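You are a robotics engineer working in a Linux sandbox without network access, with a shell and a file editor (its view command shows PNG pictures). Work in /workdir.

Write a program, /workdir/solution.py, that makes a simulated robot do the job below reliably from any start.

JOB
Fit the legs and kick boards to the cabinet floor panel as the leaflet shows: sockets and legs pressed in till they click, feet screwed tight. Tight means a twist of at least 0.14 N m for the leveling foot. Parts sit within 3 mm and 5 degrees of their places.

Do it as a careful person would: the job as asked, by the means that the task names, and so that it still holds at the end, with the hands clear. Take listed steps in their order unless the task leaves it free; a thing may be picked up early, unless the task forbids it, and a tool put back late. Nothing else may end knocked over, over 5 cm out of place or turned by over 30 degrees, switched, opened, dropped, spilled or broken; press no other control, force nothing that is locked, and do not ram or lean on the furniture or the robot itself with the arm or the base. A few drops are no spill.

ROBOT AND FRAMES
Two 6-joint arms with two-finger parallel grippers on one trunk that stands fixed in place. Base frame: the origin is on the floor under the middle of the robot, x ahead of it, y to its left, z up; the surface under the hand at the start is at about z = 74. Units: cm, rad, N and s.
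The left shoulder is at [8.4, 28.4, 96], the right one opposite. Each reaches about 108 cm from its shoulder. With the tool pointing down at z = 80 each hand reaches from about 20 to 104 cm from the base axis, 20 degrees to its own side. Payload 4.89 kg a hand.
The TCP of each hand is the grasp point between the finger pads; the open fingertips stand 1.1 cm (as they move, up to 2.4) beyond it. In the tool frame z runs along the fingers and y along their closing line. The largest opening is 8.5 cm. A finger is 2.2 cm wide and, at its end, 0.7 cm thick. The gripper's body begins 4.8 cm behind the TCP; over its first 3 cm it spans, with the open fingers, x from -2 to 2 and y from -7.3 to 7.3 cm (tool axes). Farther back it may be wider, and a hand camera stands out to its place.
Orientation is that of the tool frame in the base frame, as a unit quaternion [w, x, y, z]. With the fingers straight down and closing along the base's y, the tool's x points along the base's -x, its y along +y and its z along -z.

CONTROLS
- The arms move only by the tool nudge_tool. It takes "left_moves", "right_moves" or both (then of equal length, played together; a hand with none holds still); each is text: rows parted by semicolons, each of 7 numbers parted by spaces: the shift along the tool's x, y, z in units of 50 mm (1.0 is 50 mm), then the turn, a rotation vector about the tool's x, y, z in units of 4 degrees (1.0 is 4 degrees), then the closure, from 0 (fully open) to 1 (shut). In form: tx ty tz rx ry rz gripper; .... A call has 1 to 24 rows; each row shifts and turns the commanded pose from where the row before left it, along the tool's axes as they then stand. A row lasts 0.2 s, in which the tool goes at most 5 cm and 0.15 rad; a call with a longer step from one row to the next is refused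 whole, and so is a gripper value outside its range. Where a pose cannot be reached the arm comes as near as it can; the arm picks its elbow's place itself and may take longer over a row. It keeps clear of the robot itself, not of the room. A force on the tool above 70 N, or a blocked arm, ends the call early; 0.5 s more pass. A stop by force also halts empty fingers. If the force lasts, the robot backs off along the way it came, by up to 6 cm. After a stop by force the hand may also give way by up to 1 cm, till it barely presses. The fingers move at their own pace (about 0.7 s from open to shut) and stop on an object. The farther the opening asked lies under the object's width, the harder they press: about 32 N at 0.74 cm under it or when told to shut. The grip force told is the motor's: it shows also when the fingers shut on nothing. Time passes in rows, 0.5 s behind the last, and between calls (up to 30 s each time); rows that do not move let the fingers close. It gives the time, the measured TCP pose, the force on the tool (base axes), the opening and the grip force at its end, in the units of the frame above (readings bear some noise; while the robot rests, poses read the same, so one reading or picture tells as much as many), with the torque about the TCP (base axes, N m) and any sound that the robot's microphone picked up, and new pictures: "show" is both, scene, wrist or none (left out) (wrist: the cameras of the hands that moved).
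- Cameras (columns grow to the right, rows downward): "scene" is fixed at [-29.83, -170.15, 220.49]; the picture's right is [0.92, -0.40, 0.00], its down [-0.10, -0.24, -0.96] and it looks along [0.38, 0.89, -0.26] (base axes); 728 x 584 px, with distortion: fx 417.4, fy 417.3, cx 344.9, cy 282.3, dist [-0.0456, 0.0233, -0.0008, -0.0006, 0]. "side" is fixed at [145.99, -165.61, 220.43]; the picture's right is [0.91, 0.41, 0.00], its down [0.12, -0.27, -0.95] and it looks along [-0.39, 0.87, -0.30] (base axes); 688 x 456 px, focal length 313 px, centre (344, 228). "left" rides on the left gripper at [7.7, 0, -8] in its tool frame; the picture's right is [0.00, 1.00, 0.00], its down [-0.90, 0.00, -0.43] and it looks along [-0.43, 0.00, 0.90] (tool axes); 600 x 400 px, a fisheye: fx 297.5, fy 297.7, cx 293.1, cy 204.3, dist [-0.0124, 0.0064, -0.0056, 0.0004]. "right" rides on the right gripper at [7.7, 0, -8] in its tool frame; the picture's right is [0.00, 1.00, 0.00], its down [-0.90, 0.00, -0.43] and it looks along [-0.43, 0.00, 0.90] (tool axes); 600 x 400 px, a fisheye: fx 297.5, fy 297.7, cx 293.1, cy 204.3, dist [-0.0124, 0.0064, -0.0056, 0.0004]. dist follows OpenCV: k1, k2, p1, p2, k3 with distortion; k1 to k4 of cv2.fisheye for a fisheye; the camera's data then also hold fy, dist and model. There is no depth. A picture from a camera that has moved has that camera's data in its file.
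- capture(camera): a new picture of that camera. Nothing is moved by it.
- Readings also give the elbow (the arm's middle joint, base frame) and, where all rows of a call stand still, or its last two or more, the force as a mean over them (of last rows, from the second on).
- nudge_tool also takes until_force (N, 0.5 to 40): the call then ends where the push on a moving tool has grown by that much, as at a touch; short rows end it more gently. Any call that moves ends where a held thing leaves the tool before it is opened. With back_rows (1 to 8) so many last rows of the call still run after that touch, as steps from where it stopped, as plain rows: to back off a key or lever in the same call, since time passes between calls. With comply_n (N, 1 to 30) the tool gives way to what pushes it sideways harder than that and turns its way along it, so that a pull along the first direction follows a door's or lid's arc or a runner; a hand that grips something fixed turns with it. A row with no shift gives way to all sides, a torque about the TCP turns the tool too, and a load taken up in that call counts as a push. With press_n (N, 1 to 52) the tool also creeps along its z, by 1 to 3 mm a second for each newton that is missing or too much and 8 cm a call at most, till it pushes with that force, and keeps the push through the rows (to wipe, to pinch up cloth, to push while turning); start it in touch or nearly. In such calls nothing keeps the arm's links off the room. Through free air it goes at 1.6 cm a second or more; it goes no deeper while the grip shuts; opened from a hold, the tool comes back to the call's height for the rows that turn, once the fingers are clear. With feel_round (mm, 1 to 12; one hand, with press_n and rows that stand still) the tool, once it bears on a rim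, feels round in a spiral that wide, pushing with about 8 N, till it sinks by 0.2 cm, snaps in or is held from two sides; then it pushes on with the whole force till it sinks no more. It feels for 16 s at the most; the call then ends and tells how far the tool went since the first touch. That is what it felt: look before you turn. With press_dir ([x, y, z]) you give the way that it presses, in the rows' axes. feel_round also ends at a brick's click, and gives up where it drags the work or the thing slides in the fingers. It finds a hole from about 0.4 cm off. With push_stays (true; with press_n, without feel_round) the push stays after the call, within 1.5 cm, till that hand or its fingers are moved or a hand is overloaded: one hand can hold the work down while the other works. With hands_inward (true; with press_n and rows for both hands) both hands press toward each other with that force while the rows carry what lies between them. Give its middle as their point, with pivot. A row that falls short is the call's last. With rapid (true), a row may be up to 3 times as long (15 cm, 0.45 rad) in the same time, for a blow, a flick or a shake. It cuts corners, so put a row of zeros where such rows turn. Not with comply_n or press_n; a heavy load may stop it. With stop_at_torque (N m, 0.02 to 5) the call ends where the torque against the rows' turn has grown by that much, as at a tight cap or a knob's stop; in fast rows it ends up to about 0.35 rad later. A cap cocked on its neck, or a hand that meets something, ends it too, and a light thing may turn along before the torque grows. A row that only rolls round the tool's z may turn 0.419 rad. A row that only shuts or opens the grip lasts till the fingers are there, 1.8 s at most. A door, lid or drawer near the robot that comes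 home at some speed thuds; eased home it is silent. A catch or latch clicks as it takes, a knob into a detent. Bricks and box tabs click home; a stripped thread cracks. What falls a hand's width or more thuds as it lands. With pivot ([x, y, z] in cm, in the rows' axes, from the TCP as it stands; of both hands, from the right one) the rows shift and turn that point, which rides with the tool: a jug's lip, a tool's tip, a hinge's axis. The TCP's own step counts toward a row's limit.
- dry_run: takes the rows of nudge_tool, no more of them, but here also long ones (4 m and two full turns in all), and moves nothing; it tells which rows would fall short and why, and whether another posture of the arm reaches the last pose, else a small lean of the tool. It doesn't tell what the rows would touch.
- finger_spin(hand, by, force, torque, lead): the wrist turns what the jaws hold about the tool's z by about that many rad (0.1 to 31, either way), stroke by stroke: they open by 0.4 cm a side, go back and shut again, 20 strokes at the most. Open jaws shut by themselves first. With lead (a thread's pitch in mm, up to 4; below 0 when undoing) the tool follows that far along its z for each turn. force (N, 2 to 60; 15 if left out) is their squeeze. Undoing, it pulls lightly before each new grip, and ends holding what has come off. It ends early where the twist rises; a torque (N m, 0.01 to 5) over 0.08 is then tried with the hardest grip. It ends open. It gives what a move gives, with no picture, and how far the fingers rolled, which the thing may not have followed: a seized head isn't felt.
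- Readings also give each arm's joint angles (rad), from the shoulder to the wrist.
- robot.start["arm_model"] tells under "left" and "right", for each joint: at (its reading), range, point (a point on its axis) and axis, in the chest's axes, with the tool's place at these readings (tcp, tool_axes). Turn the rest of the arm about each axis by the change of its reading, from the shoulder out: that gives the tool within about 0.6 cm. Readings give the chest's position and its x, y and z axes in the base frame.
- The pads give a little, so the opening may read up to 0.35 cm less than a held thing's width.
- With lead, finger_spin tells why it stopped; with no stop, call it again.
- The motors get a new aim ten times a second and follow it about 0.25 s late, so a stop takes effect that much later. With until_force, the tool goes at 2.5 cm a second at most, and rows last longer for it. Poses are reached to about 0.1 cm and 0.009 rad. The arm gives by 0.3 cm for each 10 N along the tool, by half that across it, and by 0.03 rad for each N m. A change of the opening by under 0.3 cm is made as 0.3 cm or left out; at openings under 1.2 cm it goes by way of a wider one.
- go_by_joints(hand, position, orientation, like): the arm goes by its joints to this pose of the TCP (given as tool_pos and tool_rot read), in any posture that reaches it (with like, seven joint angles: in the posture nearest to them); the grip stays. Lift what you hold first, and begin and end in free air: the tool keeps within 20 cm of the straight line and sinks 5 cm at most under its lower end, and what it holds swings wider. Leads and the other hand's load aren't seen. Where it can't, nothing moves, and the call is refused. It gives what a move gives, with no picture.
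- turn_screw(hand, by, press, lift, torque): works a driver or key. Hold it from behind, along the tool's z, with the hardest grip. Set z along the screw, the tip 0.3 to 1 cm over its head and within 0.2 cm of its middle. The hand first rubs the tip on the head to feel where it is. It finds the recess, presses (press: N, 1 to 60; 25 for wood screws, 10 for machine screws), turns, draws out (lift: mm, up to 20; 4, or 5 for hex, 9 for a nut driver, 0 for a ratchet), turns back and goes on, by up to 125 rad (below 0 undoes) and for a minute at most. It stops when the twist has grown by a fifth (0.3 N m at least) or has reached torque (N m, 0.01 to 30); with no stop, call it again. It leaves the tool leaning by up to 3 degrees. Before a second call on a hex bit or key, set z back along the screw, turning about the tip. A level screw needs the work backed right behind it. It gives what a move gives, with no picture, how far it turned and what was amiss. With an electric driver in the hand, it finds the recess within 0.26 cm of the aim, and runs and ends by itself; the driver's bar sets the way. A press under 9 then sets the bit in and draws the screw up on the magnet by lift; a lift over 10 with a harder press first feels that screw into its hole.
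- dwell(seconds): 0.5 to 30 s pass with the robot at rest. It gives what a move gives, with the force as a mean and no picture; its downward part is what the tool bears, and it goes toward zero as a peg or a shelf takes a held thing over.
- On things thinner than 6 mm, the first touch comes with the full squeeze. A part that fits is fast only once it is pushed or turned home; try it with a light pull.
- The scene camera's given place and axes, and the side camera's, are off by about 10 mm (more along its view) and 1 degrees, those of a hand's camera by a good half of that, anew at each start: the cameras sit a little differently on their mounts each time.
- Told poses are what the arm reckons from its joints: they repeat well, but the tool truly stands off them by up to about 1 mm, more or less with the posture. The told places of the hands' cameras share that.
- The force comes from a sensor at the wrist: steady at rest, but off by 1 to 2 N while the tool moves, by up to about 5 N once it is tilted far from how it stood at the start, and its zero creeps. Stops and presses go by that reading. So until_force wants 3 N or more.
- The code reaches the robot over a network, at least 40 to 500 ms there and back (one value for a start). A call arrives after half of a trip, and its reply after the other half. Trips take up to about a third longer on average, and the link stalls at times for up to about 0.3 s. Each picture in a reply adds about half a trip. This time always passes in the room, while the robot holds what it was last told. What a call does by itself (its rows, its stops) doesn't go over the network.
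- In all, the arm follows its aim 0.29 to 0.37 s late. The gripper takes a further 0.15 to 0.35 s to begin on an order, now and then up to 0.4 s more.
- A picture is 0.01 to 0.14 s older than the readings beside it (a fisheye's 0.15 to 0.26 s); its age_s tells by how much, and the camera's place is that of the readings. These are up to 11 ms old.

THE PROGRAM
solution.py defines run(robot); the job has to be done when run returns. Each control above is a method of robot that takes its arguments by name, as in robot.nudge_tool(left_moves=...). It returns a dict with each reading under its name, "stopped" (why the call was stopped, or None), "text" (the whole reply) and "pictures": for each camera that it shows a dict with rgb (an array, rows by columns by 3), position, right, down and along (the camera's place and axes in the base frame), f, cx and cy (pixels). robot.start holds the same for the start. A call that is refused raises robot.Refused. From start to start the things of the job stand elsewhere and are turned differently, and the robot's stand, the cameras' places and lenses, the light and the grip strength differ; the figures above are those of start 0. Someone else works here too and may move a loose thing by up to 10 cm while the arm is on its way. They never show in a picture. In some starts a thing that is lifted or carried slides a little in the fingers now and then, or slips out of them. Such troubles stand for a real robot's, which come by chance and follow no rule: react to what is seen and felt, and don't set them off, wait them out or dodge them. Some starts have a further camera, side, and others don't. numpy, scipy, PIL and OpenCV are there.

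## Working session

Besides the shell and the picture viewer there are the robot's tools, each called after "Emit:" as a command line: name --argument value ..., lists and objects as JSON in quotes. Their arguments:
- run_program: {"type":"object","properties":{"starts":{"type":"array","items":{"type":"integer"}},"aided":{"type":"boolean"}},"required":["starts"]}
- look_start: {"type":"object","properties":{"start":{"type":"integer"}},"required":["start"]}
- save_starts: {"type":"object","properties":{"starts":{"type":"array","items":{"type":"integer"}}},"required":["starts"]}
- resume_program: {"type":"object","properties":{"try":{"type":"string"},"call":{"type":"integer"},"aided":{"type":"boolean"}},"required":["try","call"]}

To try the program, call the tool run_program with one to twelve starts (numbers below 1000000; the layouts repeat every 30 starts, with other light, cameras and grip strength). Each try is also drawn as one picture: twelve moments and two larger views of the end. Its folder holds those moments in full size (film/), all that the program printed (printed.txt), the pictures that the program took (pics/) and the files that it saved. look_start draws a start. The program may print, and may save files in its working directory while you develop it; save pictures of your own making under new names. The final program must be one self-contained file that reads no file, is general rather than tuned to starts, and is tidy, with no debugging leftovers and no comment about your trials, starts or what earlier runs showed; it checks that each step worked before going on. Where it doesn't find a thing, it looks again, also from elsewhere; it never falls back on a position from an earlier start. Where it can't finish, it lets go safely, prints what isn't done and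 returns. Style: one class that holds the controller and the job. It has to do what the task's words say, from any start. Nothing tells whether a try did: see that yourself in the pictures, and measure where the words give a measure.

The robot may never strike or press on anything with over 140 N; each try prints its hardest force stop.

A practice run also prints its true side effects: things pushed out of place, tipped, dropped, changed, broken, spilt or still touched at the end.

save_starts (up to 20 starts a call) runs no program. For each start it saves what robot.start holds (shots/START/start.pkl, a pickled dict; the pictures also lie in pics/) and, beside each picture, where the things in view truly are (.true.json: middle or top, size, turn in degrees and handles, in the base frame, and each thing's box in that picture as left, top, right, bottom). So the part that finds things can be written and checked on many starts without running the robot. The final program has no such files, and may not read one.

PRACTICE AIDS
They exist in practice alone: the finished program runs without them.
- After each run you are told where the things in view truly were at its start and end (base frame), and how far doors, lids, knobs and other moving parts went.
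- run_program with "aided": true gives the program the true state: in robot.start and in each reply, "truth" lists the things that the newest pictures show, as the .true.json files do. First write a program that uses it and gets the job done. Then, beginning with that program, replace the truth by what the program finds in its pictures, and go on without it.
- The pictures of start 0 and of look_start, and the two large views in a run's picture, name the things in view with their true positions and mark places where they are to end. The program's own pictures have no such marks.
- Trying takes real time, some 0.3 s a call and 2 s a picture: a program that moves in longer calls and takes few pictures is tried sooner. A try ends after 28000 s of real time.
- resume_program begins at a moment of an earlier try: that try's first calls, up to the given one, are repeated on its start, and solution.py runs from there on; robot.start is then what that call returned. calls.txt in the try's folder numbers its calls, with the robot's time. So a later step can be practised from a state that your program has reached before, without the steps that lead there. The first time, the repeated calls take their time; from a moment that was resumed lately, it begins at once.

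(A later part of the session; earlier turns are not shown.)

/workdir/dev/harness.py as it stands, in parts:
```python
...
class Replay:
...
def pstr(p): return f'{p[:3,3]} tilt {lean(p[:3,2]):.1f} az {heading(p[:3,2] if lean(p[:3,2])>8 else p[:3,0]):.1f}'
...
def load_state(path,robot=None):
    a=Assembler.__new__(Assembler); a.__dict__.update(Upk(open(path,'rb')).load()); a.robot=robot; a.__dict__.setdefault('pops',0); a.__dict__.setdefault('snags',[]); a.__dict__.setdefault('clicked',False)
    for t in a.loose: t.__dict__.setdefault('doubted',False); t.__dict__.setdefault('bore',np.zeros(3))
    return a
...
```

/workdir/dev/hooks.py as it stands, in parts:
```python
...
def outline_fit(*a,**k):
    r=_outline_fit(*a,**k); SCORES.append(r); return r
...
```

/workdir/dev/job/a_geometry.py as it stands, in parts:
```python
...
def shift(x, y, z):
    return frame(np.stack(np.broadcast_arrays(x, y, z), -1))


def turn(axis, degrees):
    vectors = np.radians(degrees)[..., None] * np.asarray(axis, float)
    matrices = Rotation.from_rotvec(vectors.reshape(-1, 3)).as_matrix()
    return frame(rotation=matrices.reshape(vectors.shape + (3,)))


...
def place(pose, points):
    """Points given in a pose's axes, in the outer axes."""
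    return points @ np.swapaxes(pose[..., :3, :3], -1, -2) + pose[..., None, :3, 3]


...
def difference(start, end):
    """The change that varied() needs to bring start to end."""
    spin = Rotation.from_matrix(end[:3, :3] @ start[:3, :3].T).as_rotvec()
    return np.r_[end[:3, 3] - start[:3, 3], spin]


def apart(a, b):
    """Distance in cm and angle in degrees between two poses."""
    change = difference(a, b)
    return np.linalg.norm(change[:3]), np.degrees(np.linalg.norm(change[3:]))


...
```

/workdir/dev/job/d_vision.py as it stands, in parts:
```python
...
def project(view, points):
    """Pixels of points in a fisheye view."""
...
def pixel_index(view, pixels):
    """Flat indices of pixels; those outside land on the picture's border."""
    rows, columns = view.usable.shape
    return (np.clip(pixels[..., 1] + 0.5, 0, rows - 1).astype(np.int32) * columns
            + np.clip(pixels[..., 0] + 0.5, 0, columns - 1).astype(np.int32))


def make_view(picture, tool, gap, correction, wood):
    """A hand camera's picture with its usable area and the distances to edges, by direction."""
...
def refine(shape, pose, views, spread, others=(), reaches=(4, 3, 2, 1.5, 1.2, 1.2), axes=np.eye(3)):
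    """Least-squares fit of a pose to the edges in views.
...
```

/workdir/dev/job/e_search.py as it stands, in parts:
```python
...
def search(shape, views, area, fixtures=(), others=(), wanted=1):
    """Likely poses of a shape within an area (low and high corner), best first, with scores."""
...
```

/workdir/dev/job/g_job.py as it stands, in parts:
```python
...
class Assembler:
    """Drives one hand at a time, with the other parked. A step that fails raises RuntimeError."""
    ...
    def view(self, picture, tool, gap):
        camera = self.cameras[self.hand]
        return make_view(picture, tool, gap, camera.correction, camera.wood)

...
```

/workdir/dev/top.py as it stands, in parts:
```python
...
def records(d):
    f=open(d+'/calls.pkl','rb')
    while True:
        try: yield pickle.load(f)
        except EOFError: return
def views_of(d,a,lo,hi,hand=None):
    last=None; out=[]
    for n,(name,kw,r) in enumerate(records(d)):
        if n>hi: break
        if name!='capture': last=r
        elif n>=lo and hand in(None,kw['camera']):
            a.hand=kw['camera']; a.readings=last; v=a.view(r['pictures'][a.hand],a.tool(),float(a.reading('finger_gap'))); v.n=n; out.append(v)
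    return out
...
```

Emit:
run_program --starts '[118,81,87,93,102,116,99,103,108,101,104,95]' --aided true

```text
start 118: the program ran to its end; ended at 1769 s after 601 calls; force stops 0; side effects: none; picture: runs/024_start118/film.png
truly, at the start (base frame, cm): cabinet floor panel middle [77.3, 2.5, 74.9], turned -180.0 degrees; front kick board middle [75.9, -30.2, 79.3], turned -7.0 degrees; side kick board middle [75.1, -39.0, 79.3], turned -7.0 degrees; corner connector middle [99.6, -28.1, 75.3], turned -87.0 degrees; leg socket middle [68.0, 22.4, 77.1], turned -90.0 degrees; cabinet leg middle [62.4, -20.2, 76.8], turned 27.0 degrees; leveling foot middle [78.0, 31.0, 76.5], turned -90.0 degrees; leg socket middle [78.0, 22.5, 77.1], turned -90.0 degrees; cabinet leg middle [84.9, -24.0, 76.8], turned 85.0 degrees; leveling foot middle [88.0, 31.0, 76.5], turned -90.0 degrees; leg socket middle [88.0, 22.5, 77.1], turned -90.0 degrees; cabinet leg middle [73.4, -13.4, 75.6], turned 87.0 degrees; leveling foot middle [68.0, 39.4, 76.5], turned -90.0 degrees; leg socket middle [68.0, 30.9, 77.1], turned -90.0 degrees; cabinet leg middle [85.1, -14.9, 75.6], turned 63.0 degrees; leveling foot middle [78.0, 39.5, 76.5], turned -90.0 degrees
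truly, at the end (base frame, cm): cabinet floor panel middle [77.6, 2.0, 74.9], turned 179.0 degrees; front kick board middle [79.1, 11.6, 79.9], turned 179.0 degrees; side kick board middle [66.8, 0.8, 79.9], turned -91.0 degrees; corner connector middle [65.1, 13.8, 79.9], turned 89.0 degrees; leg socket middle [87.2, 10.3, 76.5], turned -105.0 degrees; cabinet leg middle [87.2, 10.3, 80.5], turned 169.0 degrees; leveling foot middle [87.0, -6.7, 84.8], turned -116.0 degrees; leg socket middle [68.2, 10.6, 76.5], turned -96.0 degrees; cabinet leg middle [87.0, -6.7, 80.5], turned 163.0 degrees; leveling foot middle [68.2, 10.6, 84.8], turned -109.0 degrees; leg socket middle [87.0, -6.7, 76.5], turned -73.0 degrees; cabinet leg middle [68.0, -6.4, 80.5], turned 92.0 degrees; leveling foot middle [87.2, 10.3, 84.8], turned -115.0 degrees; leg socket middle [68.0, -6.4, 76.5], turned -117.0 degrees; cabinet leg middle [68.2, 10.6, 80.5], turned -53.0 degrees; leveling foot middle [68.0, -6.4, 84.8], turned -132.0 degrees

start 81: the program ran to its end; ended at 1440 s after 521 calls; force stops 0; side effects: none; picture: runs/024_start81/film.png
truly, at the start (base frame, cm): cabinet floor panel middle [78.7, -8.8, 74.9], turned -90.0 degrees; front kick board middle [77.1, -41.4, 79.3], turned 11.0 degrees; side kick board middle [79.1, -49.9, 79.3], turned 11.0 degrees; corner connector middle [90.4, -26.7, 79.3], turned 179.0 degrees; leg socket middle [67.8, 13.9, 77.1], turned -85.0 degrees; cabinet leg middle [63.8, -32.3, 76.8], turned -150.0 degrees; leveling foot middle [77.0, 23.2, 76.5], turned -85.0 degrees; leg socket middle [77.8, 14.8, 77.1], turned -85.0 degrees; cabinet leg middle [70.8, -31.5, 76.8], turned 71.0 degrees; leveling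 foot middle [87.0, 24.2, 76.5], turned -85.0 degrees; leg socket middle [87.8, 15.7, 77.1], turned -85.0 degrees; cabinet leg middle [76.6, -30.3, 76.8], turned 9.0 degrees; leveling foot middle [66.3, 30.8, 76.5], turned -85.0 degrees; leg socket middle [67.1, 22.3, 77.1], turned -85.0 degrees; cabinet leg middle [82.0, -31.2, 79.4], turned -79.0 degrees; leveling foot middle [76.3, 31.7, 76.5], turned -85.0 degrees
truly, at the end (base frame, cm): cabinet floor panel middle [78.5, -8.6, 74.9], turned -90.0 degrees; front kick board middle [68.8, -7.2, 79.9], turned -90.0 degrees; side kick board middle [79.8, -19.3, 79.9], turned 0.0 degrees; corner connector middle [66.8, -21.2, 79.9], turned -90.0 degrees; leg socket middle [87.0, 0.9, 76.5], turned -104.0 degrees; cabinet leg middle [86.9, -18.1, 80.5], turned 93.0 degrees; leveling foot middle [69.9, -18.0, 84.8], turned -112.0 degrees; leg socket middle [69.9, -18.0, 76.5], turned -114.0 degrees; cabinet leg middle [69.9, -18.0, 80.5], turned 140.0 degrees; leveling foot middle [87.0, 0.9, 84.8], turned -101.0 degrees; leg socket middle [70.0, 1.0, 76.5], turned -91.0 degrees; cabinet leg middle [70.0, 1.0, 80.5], turned -96.0 degrees; leveling foot middle [86.9, -18.1, 84.8], turned -120.0 degrees; leg socket middle [86.9, -18.1, 76.5], turned -108.0 degrees; cabinet leg middle [87.0, 0.9, 80.5], turned -51.0 degrees; leveling foot middle [70.0, 1.0, 84.8], turned -112.0 degrees

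start 87: the program ran to its end; ended at 2513 s after 1009 calls; force stops 0; side effects: none; picture: runs/024_start87/film.png
truly, at the start (base frame, cm): cabinet floor panel middle [83.7, -8.8, 74.9], turned -90.0 degrees; front kick board middle [82.0, -39.4, 79.3], turned 0.0 degrees; side kick board middle [89.7, -51.5, 78.1], turned 1.0 degrees; corner connector middle [93.7, -28.2, 79.3], turned 144.0 degrees; leg socket middle [66.0, 11.0, 76.1], turned 86.0 degrees; cabinet leg middle [65.8, -24.8, 75.7], turned 89.0 degrees; leveling foot middle [82.2, 21.7, 76.5], turned -90.0 degrees; leg socket middle [82.2, 13.2, 77.1], turned -90.0 degrees; cabinet leg middle [76.8, -28.0, 76.8], turned 114.0 degrees; leveling foot middle [92.2, 21.7, 76.5], turned -90.0 degrees; leg socket middle [92.2, 13.2, 77.1], turned -90.0 degrees; cabinet leg middle [82.6, -30.3, 79.4], turned -90.0 degrees; leveling foot middle [72.2, 30.2, 76.5], turned -90.0 degrees; leg socket middle [64.3, 28.7, 75.9], turned -169.0 degrees; cabinet leg middle [66.1, -31.6, 76.7], turned 141.0 degrees; leveling foot middle [82.2, 30.2, 76.5], turned -90.0 degrees
truly, at the end (base frame, cm): cabinet floor panel middle [86.6, -8.5, 74.9], turned -89.0 degrees; front kick board middle [76.9, -7.3, 79.9], turned -89.0 degrees; side kick board middle [88.1, -19.1, 79.9], turned 1.0 degrees; corner connector middle [75.2, -21.4, 79.9], turned -88.0 degrees; leg socket middle [78.2, -18.1, 76.5], turned 57.0 degrees; cabinet leg middle [78.2, -18.1, 80.5], turned 101.0 degrees; leveling foot middle [95.0, 1.2, 84.8], turned -102.0 degrees; leg socket middle [95.2, -17.8, 76.5], turned -113.0 degrees; cabinet leg middle [78.0, 0.9, 80.5], turned -161.0 degrees; leveling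 foot middle [78.2, -18.1, 84.8], turned -123.0 degrees; leg socket middle [78.0, 0.9, 76.5], turned -93.0 degrees; cabinet leg middle [95.0, 1.2, 80.5], turned -68.0 degrees; leveling foot middle [95.2, -17.8, 84.8], turned -128.0 degrees; leg socket middle [95.0, 1.2, 76.5], turned 74.0 degrees; cabinet leg middle [95.2, -17.8, 80.5], turned 161.0 degrees; leveling foot middle [78.0, 0.9, 84.8], turned -105.0 degrees
Trouble: the front board is not at its place.
Trouble: no front board is found.
Trouble: no front board is found.

start 93: the program ran to its end; ended at 107 s after 49 calls; force stops 0; side effects: none; picture: runs/024_start93/film.png
truly, at the start (base frame, cm): cabinet floor panel middle [83.3, -7.9, 74.9], turned -93.0 degrees; front kick board middle [82.0, -39.4, 79.3], turned 0.0 degrees; side kick board middle [82.3, -48.2, 79.3], turned 0.0 degrees; corner connector middle [102.6, -28.7, 75.5], turned -88.0 degrees; leg socket middle [65.9, 16.5, 76.1], turned 173.0 degrees; cabinet leg middle [64.3, -33.4, 76.1], turned -118.0 degrees; leveling foot middle [82.3, 22.7, 76.5], turned -92.0 degrees; leg socket middle [82.0, 14.2, 77.1], turned -92.0 degrees; cabinet leg middle [76.4, -30.3, 79.4], turned -90.0 degrees; leveling foot middle [92.3, 22.4, 76.5], turned -92.0 degrees; leg socket middle [92.0, 13.9, 77.1], turned -92.0 degrees; cabinet leg middle [71.4, -29.0, 76.8], turned 22.0 degrees; leveling foot middle [72.5, 31.5, 76.5], turned -92.0 degrees; leg socket middle [72.3, 23.0, 77.1], turned -92.0 degrees; cabinet leg middle [88.8, -30.3, 79.4], turned -90.0 degrees; leveling foot middle [82.5, 31.2, 76.5], turned -92.0 degrees
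truly, at the end (base frame, cm): cabinet floor panel middle [83.3, -7.9, 74.9], turned -93.0 degrees; front kick board middle [82.0, -39.4, 79.3], turned 0.0 degrees; side kick board middle [82.3, -48.2, 79.3], turned 0.0 degrees; corner connector middle [102.6, -28.7, 75.5], turned -88.0 degrees; leg socket middle [65.9, 16.5, 76.1], turned 173.0 degrees; cabinet leg middle [64.3, -33.4, 76.1], turned -118.0 degrees; leveling foot middle [82.3, 22.7, 76.5], turned -92.0 degrees; leg socket middle [82.0, 14.2, 77.1], turned -92.0 degrees; cabinet leg middle [76.4, -30.3, 79.4], turned -90.0 degrees; leveling foot middle [92.3, 22.4, 76.5], turned -92.0 degrees; leg socket middle [92.0, 13.9, 77.1], turned -92.0 degrees; cabinet leg middle [71.4, -29.0, 76.8], turned 22.0 degrees; leveling foot middle [72.5, 31.5, 76.5], turned -92.0 degrees; leg socket middle [72.3, 23.0, 77.1], turned -92.0 degrees; cabinet leg middle [88.8, -30.3, 79.4], turned -90.0 degrees; leveling foot middle [82.5, 31.2, 76.5], turned -92.0 degrees
Trouble: the floor panel is not found.
Trouble: the floor panel is not found.
Trouble: the floor panel is not found.
Trouble: the floor panel is not found.
Trouble: the floor panel is not found.
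Trouble: the floor panel is not found.
Traceback (most recent call last):
  File "<string>", line 121, in dev_run
  File "g_job.py", line 827, in do_job
  File "<string>", line 105, in work
KeyboardInterrupt: too many troubles

start 102: the program ran to its end; ended at 108 s after 49 calls; force stops 0; side effects: none; picture: runs/024_start102/film.png
truly, at the start (base frame, cm): cabinet floor panel middle [78.7, -8.8, 74.9], turned -90.0 degrees; front kick board middle [77.0, -39.4, 79.3], turned 0.0 degrees; side kick board middle [77.3, -48.2, 79.3], turned 0.0 degrees; corner connector middle [96.6, -31.0, 76.3], turned -106.0 degrees; leg socket middle [65.7, 12.7, 77.1], turned -85.0 degrees; cabinet leg middle [62.4, -27.5, 76.8], turned 141.0 degrees; leveling foot middle [74.9, 22.1, 76.5], turned -85.0 degrees; leg socket middle [75.6, 13.6, 77.1], turned -85.0 degrees; cabinet leg middle [69.5, -26.8, 76.8], turned 106.0 degrees; leveling foot middle [84.8, 23.0, 76.5], turned -85.0 degrees; leg socket middle [85.6, 14.5, 77.1], turned -85.0 degrees; cabinet leg middle [77.6, -30.3, 79.4], turned -90.0 degrees; leveling foot middle [64.1, 29.7, 76.5], turned -85.0 degrees; leg socket middle [64.9, 21.2, 77.1], turned -85.0 degrees; cabinet leg middle [85.5, -27.8, 76.8], turned -108.0 degrees; leveling foot middle [74.1, 30.6, 76.5], turned -85.0 degrees
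truly, at the end (base frame, cm): cabinet floor panel middle [78.7, -8.8, 74.9], turned -90.0 degrees; front kick board middle [77.0, -39.4, 79.3], turned 0.0 degrees; side kick board middle [77.3, -48.2, 79.3], turned 0.0 degrees; corner connector middle [96.6, -31.0, 76.3], turned -106.0 degrees; leg socket middle [65.7, 12.7, 77.1], turned -85.0 degrees; cabinet leg middle [62.4, -27.5, 76.8], turned 141.0 degrees; leveling foot middle [74.9, 22.1, 76.5], turned -85.0 degrees; leg socket middle [75.6, 13.6, 77.1], turned -85.0 degrees; cabinet leg middle [69.5, -26.8, 76.8], turned 106.0 degrees; leveling foot middle [84.8, 23.0, 76.5], turned -85.0 degrees; leg socket middle [85.6, 14.5, 77.1], turned -85.0 degrees; cabinet leg middle [77.6, -30.3, 79.4], turned -90.0 degrees; leveling foot middle [64.1, 29.7, 76.5], turned -85.0 degrees; leg socket middle [64.9, 21.2, 77.1], turned -85.0 degrees; cabinet leg middle [85.5, -27.8, 76.8], turned -108.0 degrees; leveling foot middle [74.1, 30.6, 76.5], turned -85.0 degrees
Trouble: the floor panel is not found.
Trouble: the floor panel is not found.
Trouble: the floor panel is not found.
Trouble: the floor panel is not found.
Trouble: the floor panel is not found.
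Trouble: the floor panel is not found.
Traceback (most recent call last):
  File "<string>", line 121, in dev_run
  File "g_job.py", line 827, in do_job
  File "<string>", line 105, in work
KeyboardInterrupt: too many troubles

start 116: the program ran to its end; ended at 1559 s after 592 calls; force stops 0; side effects: none; picture: runs/024_start116/film.png
truly, at the start (base frame, cm): cabinet floor panel middle [80.3, -9.0, 74.9], turned -90.0 degrees; front kick board middle [74.5, -39.5, 79.3], turned 2.0 degrees; side kick board middle [81.1, -59.6, 75.7], turned -171.0 degrees; corner connector middle [88.7, -28.1, 79.3], turned 164.0 degrees; leg socket middle [66.5, 12.2, 77.1], turned -86.0 degrees; cabinet leg middle [78.5, -46.2, 76.8], turned -100.0 degrees; leveling foot middle [75.9, 21.3, 76.5], turned -86.0 degrees; leg socket middle [76.4, 12.9, 77.1], turned -86.0 degrees; cabinet leg middle [75.4, -31.9, 76.8], turned 160.0 degrees; leveling foot middle [85.9, 22.0, 76.5], turned -86.0 degrees; leg socket middle [86.4, 13.5, 77.1], turned -86.0 degrees; cabinet leg middle [64.2, -25.6, 75.6], turned 90.0 degrees; leveling foot middle [65.4, 29.2, 76.5], turned -86.0 degrees; leg socket middle [65.9, 20.7, 77.1], turned -86.0 degrees; cabinet leg middle [81.0, -30.2, 79.4], turned -88.0 degrees; leveling foot middle [75.4, 29.8, 76.5], turned -86.0 degrees
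truly, at the end (base frame, cm): cabinet floor panel middle [80.2, -8.4, 74.9], turned -91.0 degrees; front kick board middle [70.5, -6.9, 79.9], turned -91.0 degrees; side kick board middle [81.4, -19.1, 79.9], turned -1.0 degrees; corner connector middle [68.2, -20.8, 79.9], turned -91.0 degrees; leg socket middle [88.8, 1.0, 76.5], turned -95.0 degrees; cabinet leg middle [71.5, -17.7, 80.5], turned 90.0 degrees; leveling foot middle [88.8, 1.0, 84.8], turned -100.0 degrees; leg socket middle [88.5, -18.0, 76.5], turned -114.0 degrees; cabinet leg middle [88.5, -18.0, 80.5], turned 94.0 degrees; leveling foot middle [71.8, 1.3, 84.8], turned -108.0 degrees; leg socket middle [71.8, 1.3, 76.5], turned -94.0 degrees; cabinet leg middle [71.8, 1.3, 80.5], turned 164.0 degrees; leveling foot middle [88.5, -18.0, 84.8], turned -118.0 degrees; leg socket middle [71.5, -17.7, 76.5], turned -122.0 degrees; cabinet leg middle [88.8, 1.0, 80.5], turned -65.0 degrees; leveling foot middle [71.5, -17.7, 84.8], turned -125.0 degrees

start 99: the program ran to its end; ended at 1361 s after 524 calls; force stops 0; side effects: none; picture: runs/024_start99/film.png
truly, at the start (base frame, cm): cabinet floor panel middle [78.7, -3.8, 74.9], turned -90.0 degrees; front kick board middle [76.2, -33.9, 79.3], turned -1.0 degrees; side kick board middle [84.8, -53.5, 76.3], turned -161.0 degrees; corner connector middle [98.5, -25.6, 75.3], turned -88.0 degrees; leg socket middle [67.8, 17.7, 77.1], turned -78.0 degrees; cabinet leg middle [64.6, -24.6, 79.4], turned -91.0 degrees; leveling foot middle [75.9, 28.1, 76.5], turned -78.0 degrees; leg socket middle [77.6, 19.8, 77.1], turned -78.0 degrees; cabinet leg middle [70.8, -24.7, 79.4], turned -91.0 degrees; leveling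 foot middle [85.7, 30.2, 76.5], turned -78.0 degrees; leg socket middle [87.4, 21.8, 77.1], turned -78.0 degrees; cabinet leg middle [77.0, -24.8, 79.4], turned -91.0 degrees; leveling foot middle [64.3, 34.4, 76.5], turned -78.0 degrees; leg socket middle [66.1, 26.0, 77.1], turned -78.0 degrees; cabinet leg middle [67.1, -41.4, 76.8], turned -175.0 degrees; leveling foot middle [74.1, 36.4, 76.5], turned -78.0 degrees
truly, at the end (base frame, cm): cabinet floor panel middle [79.1, -3.4, 74.9], turned -89.0 degrees; front kick board middle [69.4, -2.1, 79.9], turned -89.0 degrees; side kick board middle [80.5, -14.1, 79.9], turned 1.0 degrees; corner connector middle [67.6, -16.2, 79.9], turned -179.0 degrees; leg socket middle [87.7, -12.8, 76.5], turned -106.0 degrees; cabinet leg middle [87.5, 6.2, 80.5], turned -69.0 degrees; leveling foot middle [70.7, -13.0, 84.8], turned -109.0 degrees; leg socket middle [70.7, -13.0, 76.5], turned -98.0 degrees; cabinet leg middle [70.5, 6.0, 80.5], turned -64.0 degrees; leveling foot middle [87.5, 6.2, 84.8], turned -93.0 degrees; leg socket middle [70.5, 6.0, 76.5], turned -83.0 degrees; cabinet leg middle [87.7, -12.8, 80.5], turned -85.0 degrees; leveling foot middle [87.7, -12.8, 84.8], turned -110.0 degrees; leg socket middle [87.5, 6.2, 76.5], turned -106.0 degrees; cabinet leg middle [70.7, -13.0, 80.5], turned -164.0 degrees; leveling foot middle [70.5, 6.0, 84.8], turned -99.0 degrees

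start 103: the program ran to its end; ended at 1584 s after 585 calls; force stops 0; side effects: none; picture: runs/024_start103/film.png
truly, at the start (base frame, cm): cabinet floor panel middle [83.6, -9.2, 74.9], turned -91.0 degrees; front kick board middle [78.4, -40.8, 79.3], turned 3.0 degrees; side kick board middle [82.3, -60.3, 77.2], turned -1.0 degrees; corner connector middle [91.8, -33.0, 79.3], turned 100.0 degrees; leg socket middle [59.1, 16.2, 75.9], turned 92.0 degrees; cabinet leg middle [66.1, -32.4, 79.4], turned -87.0 degrees; leveling foot middle [77.2, 21.7, 76.5], turned -90.0 degrees; leg socket middle [77.2, 13.2, 77.1], turned -90.0 degrees; cabinet leg middle [72.3, -32.0, 79.4], turned -87.0 degrees; leveling foot middle [87.2, 21.7, 76.5], turned -90.0 degrees; leg socket middle [87.2, 13.2, 77.1], turned -90.0 degrees; cabinet leg middle [78.5, -31.7, 79.4], turned -87.0 degrees; leveling foot middle [67.2, 30.2, 76.5], turned -90.0 degrees; leg socket middle [67.2, 21.7, 77.1], turned -90.0 degrees; cabinet leg middle [83.4, -31.9, 76.8], turned -26.0 degrees; leveling foot middle [77.2, 30.2, 76.5], turned -90.0 degrees
truly, at the end (base frame, cm): cabinet floor panel middle [83.4, -9.6, 74.9], turned -92.0 degrees; front kick board middle [73.7, -7.9, 79.9], turned -92.0 degrees; side kick board middle [84.4, -20.4, 79.9], turned -2.0 degrees; corner connector middle [71.2, -21.9, 79.9], turned -92.0 degrees; leg socket middle [92.2, -0.4, 76.5], turned -22.0 degrees; cabinet leg middle [75.2, 0.2, 80.5], turned -69.0 degrees; leveling foot middle [92.2, -0.4, 84.8], turned -101.0 degrees; leg socket middle [74.6, -18.8, 76.5], turned -113.0 degrees; cabinet leg middle [91.6, -19.4, 80.5], turned -72.0 degrees; leveling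 foot middle [74.6, -18.8, 84.8], turned -118.0 degrees; leg socket middle [75.2, 0.2, 76.5], turned -104.0 degrees; cabinet leg middle [92.2, -0.4, 80.5], turned -75.0 degrees; leveling foot middle [91.6, -19.4, 84.8], turned -133.0 degrees; leg socket middle [91.6, -19.4, 76.5], turned -127.0 degrees; cabinet leg middle [74.6, -18.8, 80.5], turned -127.0 degrees; leveling foot middle [75.2, 0.2, 84.8], turned -110.0 degrees
Trouble: the leg is not in the fingers.

start 108: the program ran to its end; ended at 2177 s after 748 calls; force stops 0; side effects: none; picture: runs/024_start108/film.png
truly, at the start (base frame, cm): cabinet floor panel middle [83.7, -8.8, 74.9], turned -90.0 degrees; front kick board middle [80.8, -39.6, 79.3], turned -3.0 degrees; side kick board middle [80.6, -48.4, 79.3], turned -3.0 degrees; corner connector middle [100.8, -31.5, 78.2], turned -68.0 degrees; leg socket middle [71.9, 15.4, 77.1], turned -96.0 degrees; cabinet leg middle [68.9, -32.5, 76.8], turned 7.0 degrees; leveling foot middle [82.7, 22.9, 76.5], turned -96.0 degrees; leg socket middle [81.9, 14.5, 77.1], turned -96.0 degrees; cabinet leg middle [75.6, -30.2, 79.4], turned -93.0 degrees; leveling foot middle [92.6, 21.9, 76.5], turned -96.0 degrees; leg socket middle [91.8, 13.5, 77.1], turned -96.0 degrees; cabinet leg middle [83.5, -31.4, 76.8], turned -156.0 degrees; leveling foot middle [66.6, 27.7, 75.7], turned 30.0 degrees; leg socket middle [64.9, 19.0, 76.0], turned 89.0 degrees; cabinet leg middle [91.4, -27.7, 76.8], turned 64.0 degrees; leveling foot middle [83.5, 31.4, 76.5], turned -96.0 degrees
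truly, at the end (base frame, cm): cabinet floor panel middle [84.0, -9.6, 74.9], turned -91.0 degrees; front kick board middle [74.4, -8.1, 79.9], turned -91.0 degrees; side kick board middle [85.2, -20.2, 79.9], turned -1.0 degrees; corner connector middle [72.2, -22.0, 79.9], turned -91.0 degrees; leg socket middle [92.4, -19.2, 76.5], turned -125.0 degrees; cabinet leg middle [92.4, -19.2, 80.5], turned -93.0 degrees; leveling foot middle [92.4, -19.2, 84.8], turned -128.0 degrees; leg socket middle [75.4, -19.0, 76.5], turned -119.0 degrees; cabinet leg middle [92.6, -0.2, 80.5], turned -71.0 degrees; leveling foot middle [92.6, -0.2, 84.8], turned -112.0 degrees; leg socket middle [75.6, 0.0, 76.5], turned -105.0 degrees; cabinet leg middle [75.6, 0.0, 80.5], turned -109.0 degrees; leveling foot middle [75.6, 0.0, 84.8], turned 55.0 degrees; leg socket middle [92.6, -0.2, 76.5], turned -14.0 degrees; cabinet leg middle [75.4, -19.0, 80.5], turned -33.0 degrees; leveling foot middle [75.4, -19.0, 84.8], turned -135.0 degrees
Trouble: the foot is not in the fingers.

start 101: the program ran to its end; ended at 1504 s after 551 calls; force stops 0; side effects: none; picture: runs/024_start101/film.png
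truly, at the start (base frame, cm): cabinet floor panel middle [78.3, -7.0, 74.9], turned -173.0 degrees; front kick board middle [78.3, -41.3, 79.3], turned 5.0 degrees; side kick board middle [79.4, -50.1, 79.3], turned 5.0 degrees; corner connector middle [92.3, -33.2, 79.3], turned 34.0 degrees; leg socket middle [65.5, 14.4, 77.1], turned -88.0 degrees; cabinet leg middle [64.3, -32.9, 76.8], turned -59.0 degrees; leveling foot middle [75.2, 23.2, 76.5], turned -88.0 degrees; leg socket middle [75.5, 14.7, 77.1], turned -88.0 degrees; cabinet leg middle [75.0, -34.0, 76.8], turned 40.0 degrees; leveling foot middle [85.2, 23.5, 76.5], turned -88.0 degrees; leg socket middle [85.5, 15.0, 77.1], turned -88.0 degrees; cabinet leg middle [75.5, -28.0, 76.5], turned 135.0 degrees; leveling foot middle [65.0, 31.4, 76.5], turned -88.0 degrees; leg socket middle [65.2, 22.9, 77.1], turned -88.0 degrees; cabinet leg middle [80.8, -33.8, 76.8], turned 170.0 degrees; leveling foot middle [75.0, 31.7, 76.5], turned -88.0 degrees
truly, at the end (base frame, cm): cabinet floor panel middle [78.1, -6.9, 74.9], turned -172.0 degrees; front kick board middle [78.1, 2.9, 79.9], turned -172.0 degrees; side kick board middle [67.7, -9.7, 79.9], turned -82.0 degrees; corner connector middle [64.0, 2.9, 79.9], turned -172.0 degrees; leg socket middle [88.6, -14.0, 76.5], turned -105.0 degrees; cabinet leg middle [86.3, 2.8, 80.5], turned -116.0 degrees; leveling foot middle [67.5, 0.2, 84.8], turned -107.0 degrees; leg socket middle [86.3, 2.8, 76.5], turned -99.0 degrees; cabinet leg middle [67.5, 0.2, 80.5], turned -28.0 degrees; leveling foot middle [86.3, 2.8, 84.8], turned -105.0 degrees; leg socket middle [67.5, 0.2, 76.5], turned -94.0 degrees; cabinet leg middle [88.6, -14.0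, 80.5], turned 176.0 degrees; leveling foot middle [88.6, -14.0, 84.8], turned -118.0 degrees; leg socket middle [69.8, -16.6, 76.5], turned -113.0 degrees; cabinet leg middle [69.8, -16.6, 80.5], turned 173.0 degrees; leveling foot middle [69.8, -16.6, 84.8], turned -127.0 degrees

start 104: the program ran to its end; ended at 1526 s after 611 calls; force stops 0; side effects: none; picture: runs/024_start104/film.png
truly, at the start (base frame, cm): cabinet floor panel middle [81.1, -8.2, 74.9], turned -90.0 degrees; front kick board middle [77.7, -39.8, 79.3], turned 0.0 degrees; side kick board middle [73.8, -51.6, 78.1], turned 0.0 degrees; corner connector middle [93.3, -28.7, 79.3], turned -139.0 degrees; leg socket middle [61.1, 14.2, 76.1], turned 100.0 degrees; cabinet leg middle [65.9, -30.7, 79.4], turned -90.0 degrees; leveling foot middle [77.2, 21.7, 76.5], turned -90.0 degrees; leg socket middle [77.2, 13.2, 77.1], turned -90.0 degrees; cabinet leg middle [72.1, -30.7, 79.4], turned -90.0 degrees; leveling foot middle [87.2, 21.7, 76.5], turned -90.0 degrees; leg socket middle [87.2, 13.2, 77.1], turned -90.0 degrees; cabinet leg middle [76.9, -28.7, 76.8], turned 63.0 degrees; leveling foot middle [67.2, 30.2, 76.5], turned -90.0 degrees; leg socket middle [67.2, 21.7, 77.1], turned -90.0 degrees; cabinet leg middle [83.5, -31.8, 76.8], turned -130.0 degrees; leveling foot middle [77.2, 30.2, 76.5], turned -90.0 degrees
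truly, at the end (base frame, cm): cabinet floor panel middle [81.5, -8.2, 74.9], turned -91.0 degrees; front kick board middle [71.8, -6.8, 79.9], turned -90.0 degrees; side kick board middle [82.7, -18.8, 79.9], turned -1.0 degrees; corner connector middle [69.7, -20.7, 79.9], turned -180.0 degrees; leg socket middle [72.9, -17.6, 76.5], turned 70.0 degrees; cabinet leg middle [90.1, 1.2, 80.5], turned -73.0 degrees; leveling foot middle [90.1, 1.2, 84.8], turned -106.0 degrees; leg socket middle [89.9, -17.8, 76.5], turned -107.0 degrees; cabinet leg middle [89.9, -17.8, 80.5], turned -83.0 degrees; leveling foot middle [72.9, -17.6, 84.8], turned -122.0 degrees; leg socket middle [73.1, 1.4, 76.5], turned -107.0 degrees; cabinet leg middle [72.9, -17.6, 80.5], turned 138.0 degrees; leveling foot middle [89.9, -17.8, 84.8], turned -117.0 degrees; leg socket middle [90.1, 1.2, 76.5], turned -115.0 degrees; cabinet leg middle [73.1, 1.4, 80.5], turned -72.0 degrees; leveling foot middle [73.1, 1.4, 84.8], turned -119.0 degrees
Trouble: the connector is not in the fingers.

start 95: the program ran to its end; ended at 1536 s after 583 calls; force stops 0; side effects: none; picture: runs/024_start95/film.png
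truly, at the start (base frame, cm): cabinet floor panel middle [83.3, 2.0, 74.9], turned -89.0 degrees; front kick board middle [75.4, -31.0, 79.3], turned 6.0 degrees; side kick board middle [76.6, -39.7, 79.3], turned 6.0 degrees; corner connector middle [89.5, -21.0, 79.3], turned -44.0 degrees; leg socket middle [67.2, 23.2, 77.1], turned -90.0 degrees; cabinet leg middle [60.1, -20.8, 76.8], turned -103.0 degrees; leveling foot middle [77.2, 31.7, 76.5], turned -90.0 degrees; leg socket middle [77.2, 23.2, 77.1], turned -90.0 degrees; cabinet leg middle [69.2, -20.7, 76.8], turned -75.0 degrees; leveling foot middle [87.2, 31.7, 76.5], turned -90.0 degrees; leg socket middle [87.2, 23.2, 77.1], turned -90.0 degrees; cabinet leg middle [75.1, -21.9, 79.4], turned -84.0 degrees; leveling foot middle [60.3, 39.9, 75.9], turned 145.0 degrees; leg socket middle [67.2, 31.7, 77.1], turned -90.0 degrees; cabinet leg middle [81.4, -19.7, 76.8], turned -117.0 degrees; leveling foot middle [77.2, 40.2, 76.5], turned -90.0 degrees
truly, at the end (base frame, cm): cabinet floor panel middle [83.3, 2.1, 74.9], turned -89.0 degrees; front kick board middle [73.6, 3.2, 79.9], turned -89.0 degrees; side kick board middle [84.9, -8.5, 79.9], turned 1.0 degrees; corner connector middle [72.0, -10.8, 79.9], turned -88.0 degrees; leg socket middle [92.0, -7.2, 76.5], turned -114.0 degrees; cabinet leg middle [92.0, -7.2, 80.5], turned 96.0 degrees; leveling foot middle [92.0, -7.2, 84.8], turned -110.0 degrees; leg socket middle [75.0, -7.6, 76.5], turned -106.0 degrees; cabinet leg middle [74.6, 11.4, 80.5], turned 50.0 degrees; leveling foot middle [91.6, 11.8, 84.8], turned -104.0 degrees; leg socket middle [74.6, 11.4, 76.5], turned -100.0 degrees; cabinet leg middle [91.6, 11.8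, 80.5], turned -67.0 degrees; leveling foot middle [74.6, 11.4, 84.8], turned 125.0 degrees; leg socket middle [91.6, 11.8, 76.5], turned -105.0 degrees; cabinet leg middle [75.0, -7.6, 80.5], turned -51.0 degrees; leveling foot middle [75.0, -7.6, 84.8], turned -122.0 degrees
```

```bash
cd /workdir/dev
cat > t41.py <<'E'
from top import *
L=[]
for d in ['024_start93','024_start102']:
    d='../runs/'+d; a=Assembler(Replay(d)); V=views_of(d,a,0,9)
    f=search(PANEL,V,((62,-35),(102,25)))
    print(d,len(V),[(pstr(x.pose),round(x.score,2)) for x in f[:2]])
    T=[t for n,(k,kw,r) in zip(range(3),records(d)) for t in r.get('truth',[]) if 'panel' in t['name']][0]
    P=shift(*T['centre'])@turn(Z,T['yaw']+90.)
    for v in V[:3]:
        print(outline_fit(PANEL,refine(PANEL,P,[v],[1,1,.5,1,1,2]),[v]))
        for rg,pts in PANEL.paints: print(v.tone[pixel_index(v,project(v,place(P,pts)))].mean(0), v.image.reshape(-1,3)[pixel_index(v,project(v,place(P,pts)))].mean(0))
    L.append(np.hstack([v.shot[0]['rgb'][::-1,::-1,::-1] for v in V[:2]]))
cv2.imwrite('../view/a.png',np.vstack(L))
E
python3 t41.py && echo ok
```

```text
../runs/024_start93 4 [('[84.05 -7.22 74.91] tilt 1.7 az -2.7', np.float64(0.39)), ('[84.03 -7.21 74.89] tilt 1.6 az -2.5', np.float64(0.39))]
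0.3138290059899619
[-0.25  0.01 -0.06] [173.77 151.77 101.14]
[-0.78 -0.33  0.64] [ 69.81  86.11 117.86]
0.22264292213386747
[-0.46  0.02 -0.04] [140.75 121.23  82.11]
[-0.72 -0.43  0.54] [ 81.67  96.43 114.59]
0.7168316664514679
[-0.27  0.01 -0.06] [169.92 148.57  98.58]
[-0.85 -0.67  0.81] [ 45.34  80.59 131.77]
../runs/024_start102 4 [('[78.51 -8.52 74.62] tilt 1.2 az -0.1', np.float64(0.35)), ('[78.51 -8.51 74.62] tilt 1.2 az -0.1', np.float64(0.35))]
0.8235999918705049
[ 0.07 -0.06  0.09] [224.79 209.16 163.69]
[-0.39 -0.69  0.72] [ 73.17 132.01 195.34]
0.7557797453316818
[-0.11 -0.1   0.12] [184.45 176.03 144.13]
[-0.4  -0.64  0.7 ] [ 75.18 128.44 186.89]
0.8221450695755864
[-0.02 -0.05  0.09] [206.49 191.79 150.79]
[-0.39 -0.7   0.71] [ 71.33 129.75 190.67]
ok
```

View /workdir/view/a.png

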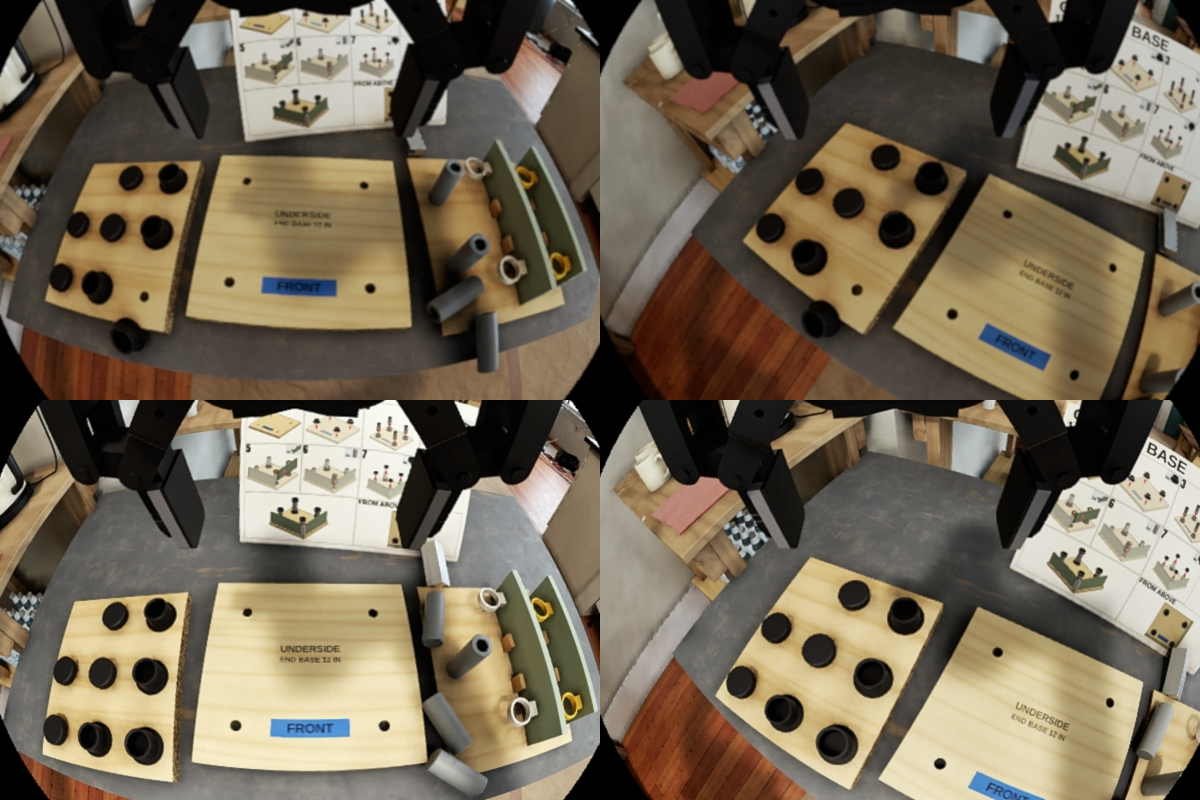

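Emit:
save_starts --starts '[200,201,202,203,204,205,206,207,208,209,210,211,212,213,214,215,216,217,218,219]'

```text
shots/200: start.pkl, pics/000_scene.true.json, pics/000_right.true.json, pics/000_left.true.json, pics/000_side.true.json
shots/201: start.pkl, pics/000_scene.true.json, pics/000_right.true.json, pics/000_left.true.json, pics/000_side.true.json
shots/202: start.pkl, pics/000_scene.true.json, pics/000_right.true.json, pics/000_left.true.json
shots/203: start.pkl, pics/000_scene.true.json, pics/000_right.true.json, pics/000_left.true.json
shots/204: start.pkl, pics/000_scene.true.json, pics/000_right.true.json, pics/000_left.true.json, pics/000_side.true.json
shots/205: start.pkl, pics/000_scene.true.json, pics/000_right.true.json, pics/000_left.true.json, pics/000_side.true.json
shots/206: start.pkl, pics/000_scene.true.json, pics/000_right.true.json, pics/000_left.true.json, pics/000_side.true.json
shots/207: start.pkl, pics/000_scene.true.json, pics/000_right.true.json, pics/000_left.true.json, pics/000_side.true.json
shots/208: start.pkl, pics/000_scene.true.json, pics/000_right.true.json, pics/000_left.true.json
shots/209: start.pkl, pics/000_scene.true.json, pics/000_right.true.json, pics/000_left.true.json, pics/000_side.true.json
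shots/210: start.pkl, pics/000_scene.true.json, pics/000_right.true.json, pics/000_left.true.json, pics/000_side.true.json
shots/211: start.pkl, pics/000_scene.true.json, pics/000_right.true.json, pics/000_left.true.json, pics/000_side.true.json
shots/212: start.pkl, pics/000_scene.true.json, pics/000_right.true.json, pics/000_left.true.json, pics/000_side.true.json
shots/213: start.pkl, pics/000_scene.true.json, pics/000_right.true.json, pics/000_left.true.json
shots/214: start.pkl, pics/000_scene.true.json, pics/000_right.true.json, pics/000_left.true.json, pics/000_side.true.json
shots/215: start.pkl, pics/000_scene.true.json, pics/000_right.true.json, pics/000_left.true.json
shots/216: start.pkl, pics/000_scene.true.json, pics/000_right.true.json, pics/000_left.true.json, pics/000_side.true.json
shots/217: start.pkl, pics/000_scene.true.json, pics/000_right.true.json, pics/000_left.true.json
shots/218: start.pkl, pics/000_scene.true.json, pics/000_right.true.json, pics/000_left.true.json, pics/000_side.true.json
shots/219: start.pkl, pics/000_scene.true.json, pics/000_right.true.json, pics/000_left.true.json, pics/000_side.true.json
```

```bash
cd /workdir/dev; cat > t42.py <<'E'
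from top import *
def guess(view,area):
    pts=np.mgrid[area[0][0]:area[1][0],area[0][1]:area[1][1],76:77].reshape(3,-1).T
    i=pixel_index(view,project(view,pts)); c=view.image.reshape(-1,3)[i[view.usable.flat[i]]]
    y=c@[1,1,-2]; return np.median(c[y>=np.percentile(y,60)],0)
for d in sorted(glob.glob(sys.argv[1])):
    a=Assembler(Replay(d)); V=views_of(d,a,0,2)
    if not V: continue
    T=[t for n,(k,kw,r) in zip(range(3),records(d)) for t in r.get('truth',[]) if 'panel' in t['name']][0]
    P=shift(*T['centre'])@turn(Z,T['yaw']+90.); o=[]
    w=guess(V[0],((62,-30),(100,25)))
    for wood in (a.cameras['right'].wood,w):
        v=make_view(*V[0].shot,np.eye(4),wood); f=search(PANEL,[v],((62,-35),(102,25)))
        o.append(f'{f[0].score:.2f} of {outline_fit(PANEL,f[0].pose,[v]):.2f} {np.array(apart(P,f[0].pose))}')
    F=sorted(glob.glob(d+'/st_*'))
    print(d[-12:],' | '.join(o),w.round(),F and load_state(F[0]).cameras['right'].wood.round(),F and difference(np.eye(4),load_state(F[0]).cameras['right'].correction)*[1,1,1,57,57,57],flush=True)
E
python3 t42.py '../runs/024*'; python3 t42.py '../runs/019*'
```

```text
(no output)
```

```bash
cd /workdir/dev; sed -i 's/V=views_of(d,a,0,2)/V=views_of(d,a,0,4)/' t42.py; python3 t42.py '../runs/024*'; python3 t42.py '../runs/019*'
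```

```text
024_start101 0.66 of 0.80 [1.12 1.58] | 0.66 of 0.80 [1.13 1.58] [204. 182. 122.] [238. 223. 169.] [ 0.52  0.2   0.27  0.35  1.02 -0.39]
024_start102 0.40 of 0.82 [0.78 0.64] | 0.47 of 0.82 [0.79 0.63] [217. 196. 141.] [] []
024_start103 0.76 of 0.76 [0.38 0.26] | 0.69 of 0.76 [0.38 0.26] [219. 189. 123.] [234. 209. 155.] [ 0.44  0.22  0.21  0.25 -0.38  0.66]
024_start104 0.61 of 0.80 [0.58 0.74] | 0.59 of 0.80 [0.59 0.74] [182. 153.  96.] [190. 166. 118.] [-0.17  0.16 -0.52  0.28  0.05 -0.47]
024_start108 0.72 of 0.72 [0.42 0.25] | 0.71 of 0.72 [0.42 0.25] [226. 182. 107.] [226. 191. 122.] [ 0.1  -0.12  0.18 -0.47  0.13  0.07]
024_start116 0.73 of 0.83 [0.97 0.73] | 0.73 of 0.83 [0.97 0.73] [210. 174. 107.] [224. 191. 128.] [-0.41  0.8   0.08  0.01 -0.05 -0.65]
024_start118 0.75 of 0.75 [0.19 0.72] | 0.75 of 0.75 [0.19 0.72] [239. 201. 134.] [251. 213. 147.] [ 0.47 -0.09 -0.18 -0.07 -0.69  0.17]
/024_start81 0.84 of 0.84 [0.36 0.68] | 0.79 of 0.84 [0.36 0.68] [219. 188. 121.] [224. 203. 148.] [ 0.06  0.08  0.08  0.51  0.04 -0.23]
/024_start87 0.49 of 0.73 [1.22 0.79] | 0.38 of 0.70 [1.18 0.88] [249. 211. 150.] [254. 235. 182.] [-0.09  0.41  1.3   0.03  0.64 -0.2 ]
/024_start93 0.43 of 0.72 [1.49 0.41] | 0.43 of 0.72 [1.49 0.4 ] [178. 152.  97.] [] []
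/024_start95 0.72 of 0.72 [0.33 0.11] | 0.72 of 0.72 [0.33 0.11] [229. 197. 138.] [251. 221. 159.] [-0.42  0.18  0.41 -0.1   0.48 -0.22]
/024_start99 0.46 of 0.80 [0.95 1.06] | 0.60 of 0.80 [0.95 1.06] [222. 206. 140.] [224. 213. 154.] [ 0.23  0.42 -0.37  0.23  0.92 -0.49]
/019_start40 0.26 of 0.74 [0.35 0.1 ] | 0.71 of 0.74 [0.35 0.1 ] [255. 240. 167.] [255. 239. 175.] [ 0.08 -0.08 -0.32  0.23 -0.15  0.21]
/019_start44 0.76 of 0.77 [0.48 0.71] | 0.76 of 0.77 [0.48 0.71] [194. 159. 102.] [206. 174. 122.] [-0.2  -0.12  0.31  0.41  0.27 -0.28]
/019_start46 0.82 of 0.82 [0.62 0.24] | 0.82 of 0.82 [0.62 0.24] [204. 172. 117.] [240. 211. 155.] [-0.45 -0.07  0.43  0.01  0.11 -0.02]
/019_start47 0.49 of 0.82 [1.24 0.72] | 0.49 of 0.82 [1.24 0.72] [220. 179. 111.] [235. 199. 133.] [ 0.31 -0.15 -1.33 -0.59  0.13  0.16]
/019_start49 0.71 of 0.80 [0.62 0.62] | 0.70 of 0.80 [0.62 0.63] [205. 177. 122.] [222. 200. 151.] [ 0.4  -0.19 -0.59  0.09 -0.25 -0.51]
/019_start50 0.47 of 0.78 [1.22 0.4 ] | 0.47 of 0.78 [1.21 0.4 ] [202. 173. 115.] [206. 184. 134.] [-0.3  -0.04  1.09  0.02 -0.25 -0.12]
/019_start51 0.79 of 0.79 [0.5 0.3] | 0.79 of 0.79 [0.5 0.3] [212. 176. 109.] [207. 175. 109.] [-0.12 -0.18 -0.38 -0.27  0.43  0.21]
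/019_start53 0.73 of 0.73 [0.36 0.52] | 0.61 of 0.73 [0.36 0.53] [189. 164. 107.] [227. 209. 160.] [-0.39 -0.23  0.2  -0.17  0.3   0.27]
/019_start54 0.74 of 0.80 [1.16 0.91] | 0.65 of 0.80 [1.16 0.92] [232. 202. 131.] [253. 235. 176.] [ 0.14 -0.5   0.02  0.82 -0.18 -0.21]
/019_start55 0.63 of 0.74 [0.42 0.99] | 0.59 of 0.74 [0.42 0.99] [232. 177. 112.] [254. 209. 144.] [-0.02 -0.03 -0.43 -0.04  0.43 -0.91]
/019_start57 0.75 of 0.76 [0.5  0.37] | 0.65 of 0.76 [0.5  0.36] [202. 168. 116.] [227. 201. 158.] [ 0.24  0.19  0.49 -0.04 -0.02 -0.09]
/019_start59 0.78 of 0.82 [0.9  0.38] | 0.78 of 0.81 [0.89 0.42] [225. 191. 133.] [226. 198. 152.] [ 0.11  0.32  0.86 -0.13 -0.22 -0.04]
```

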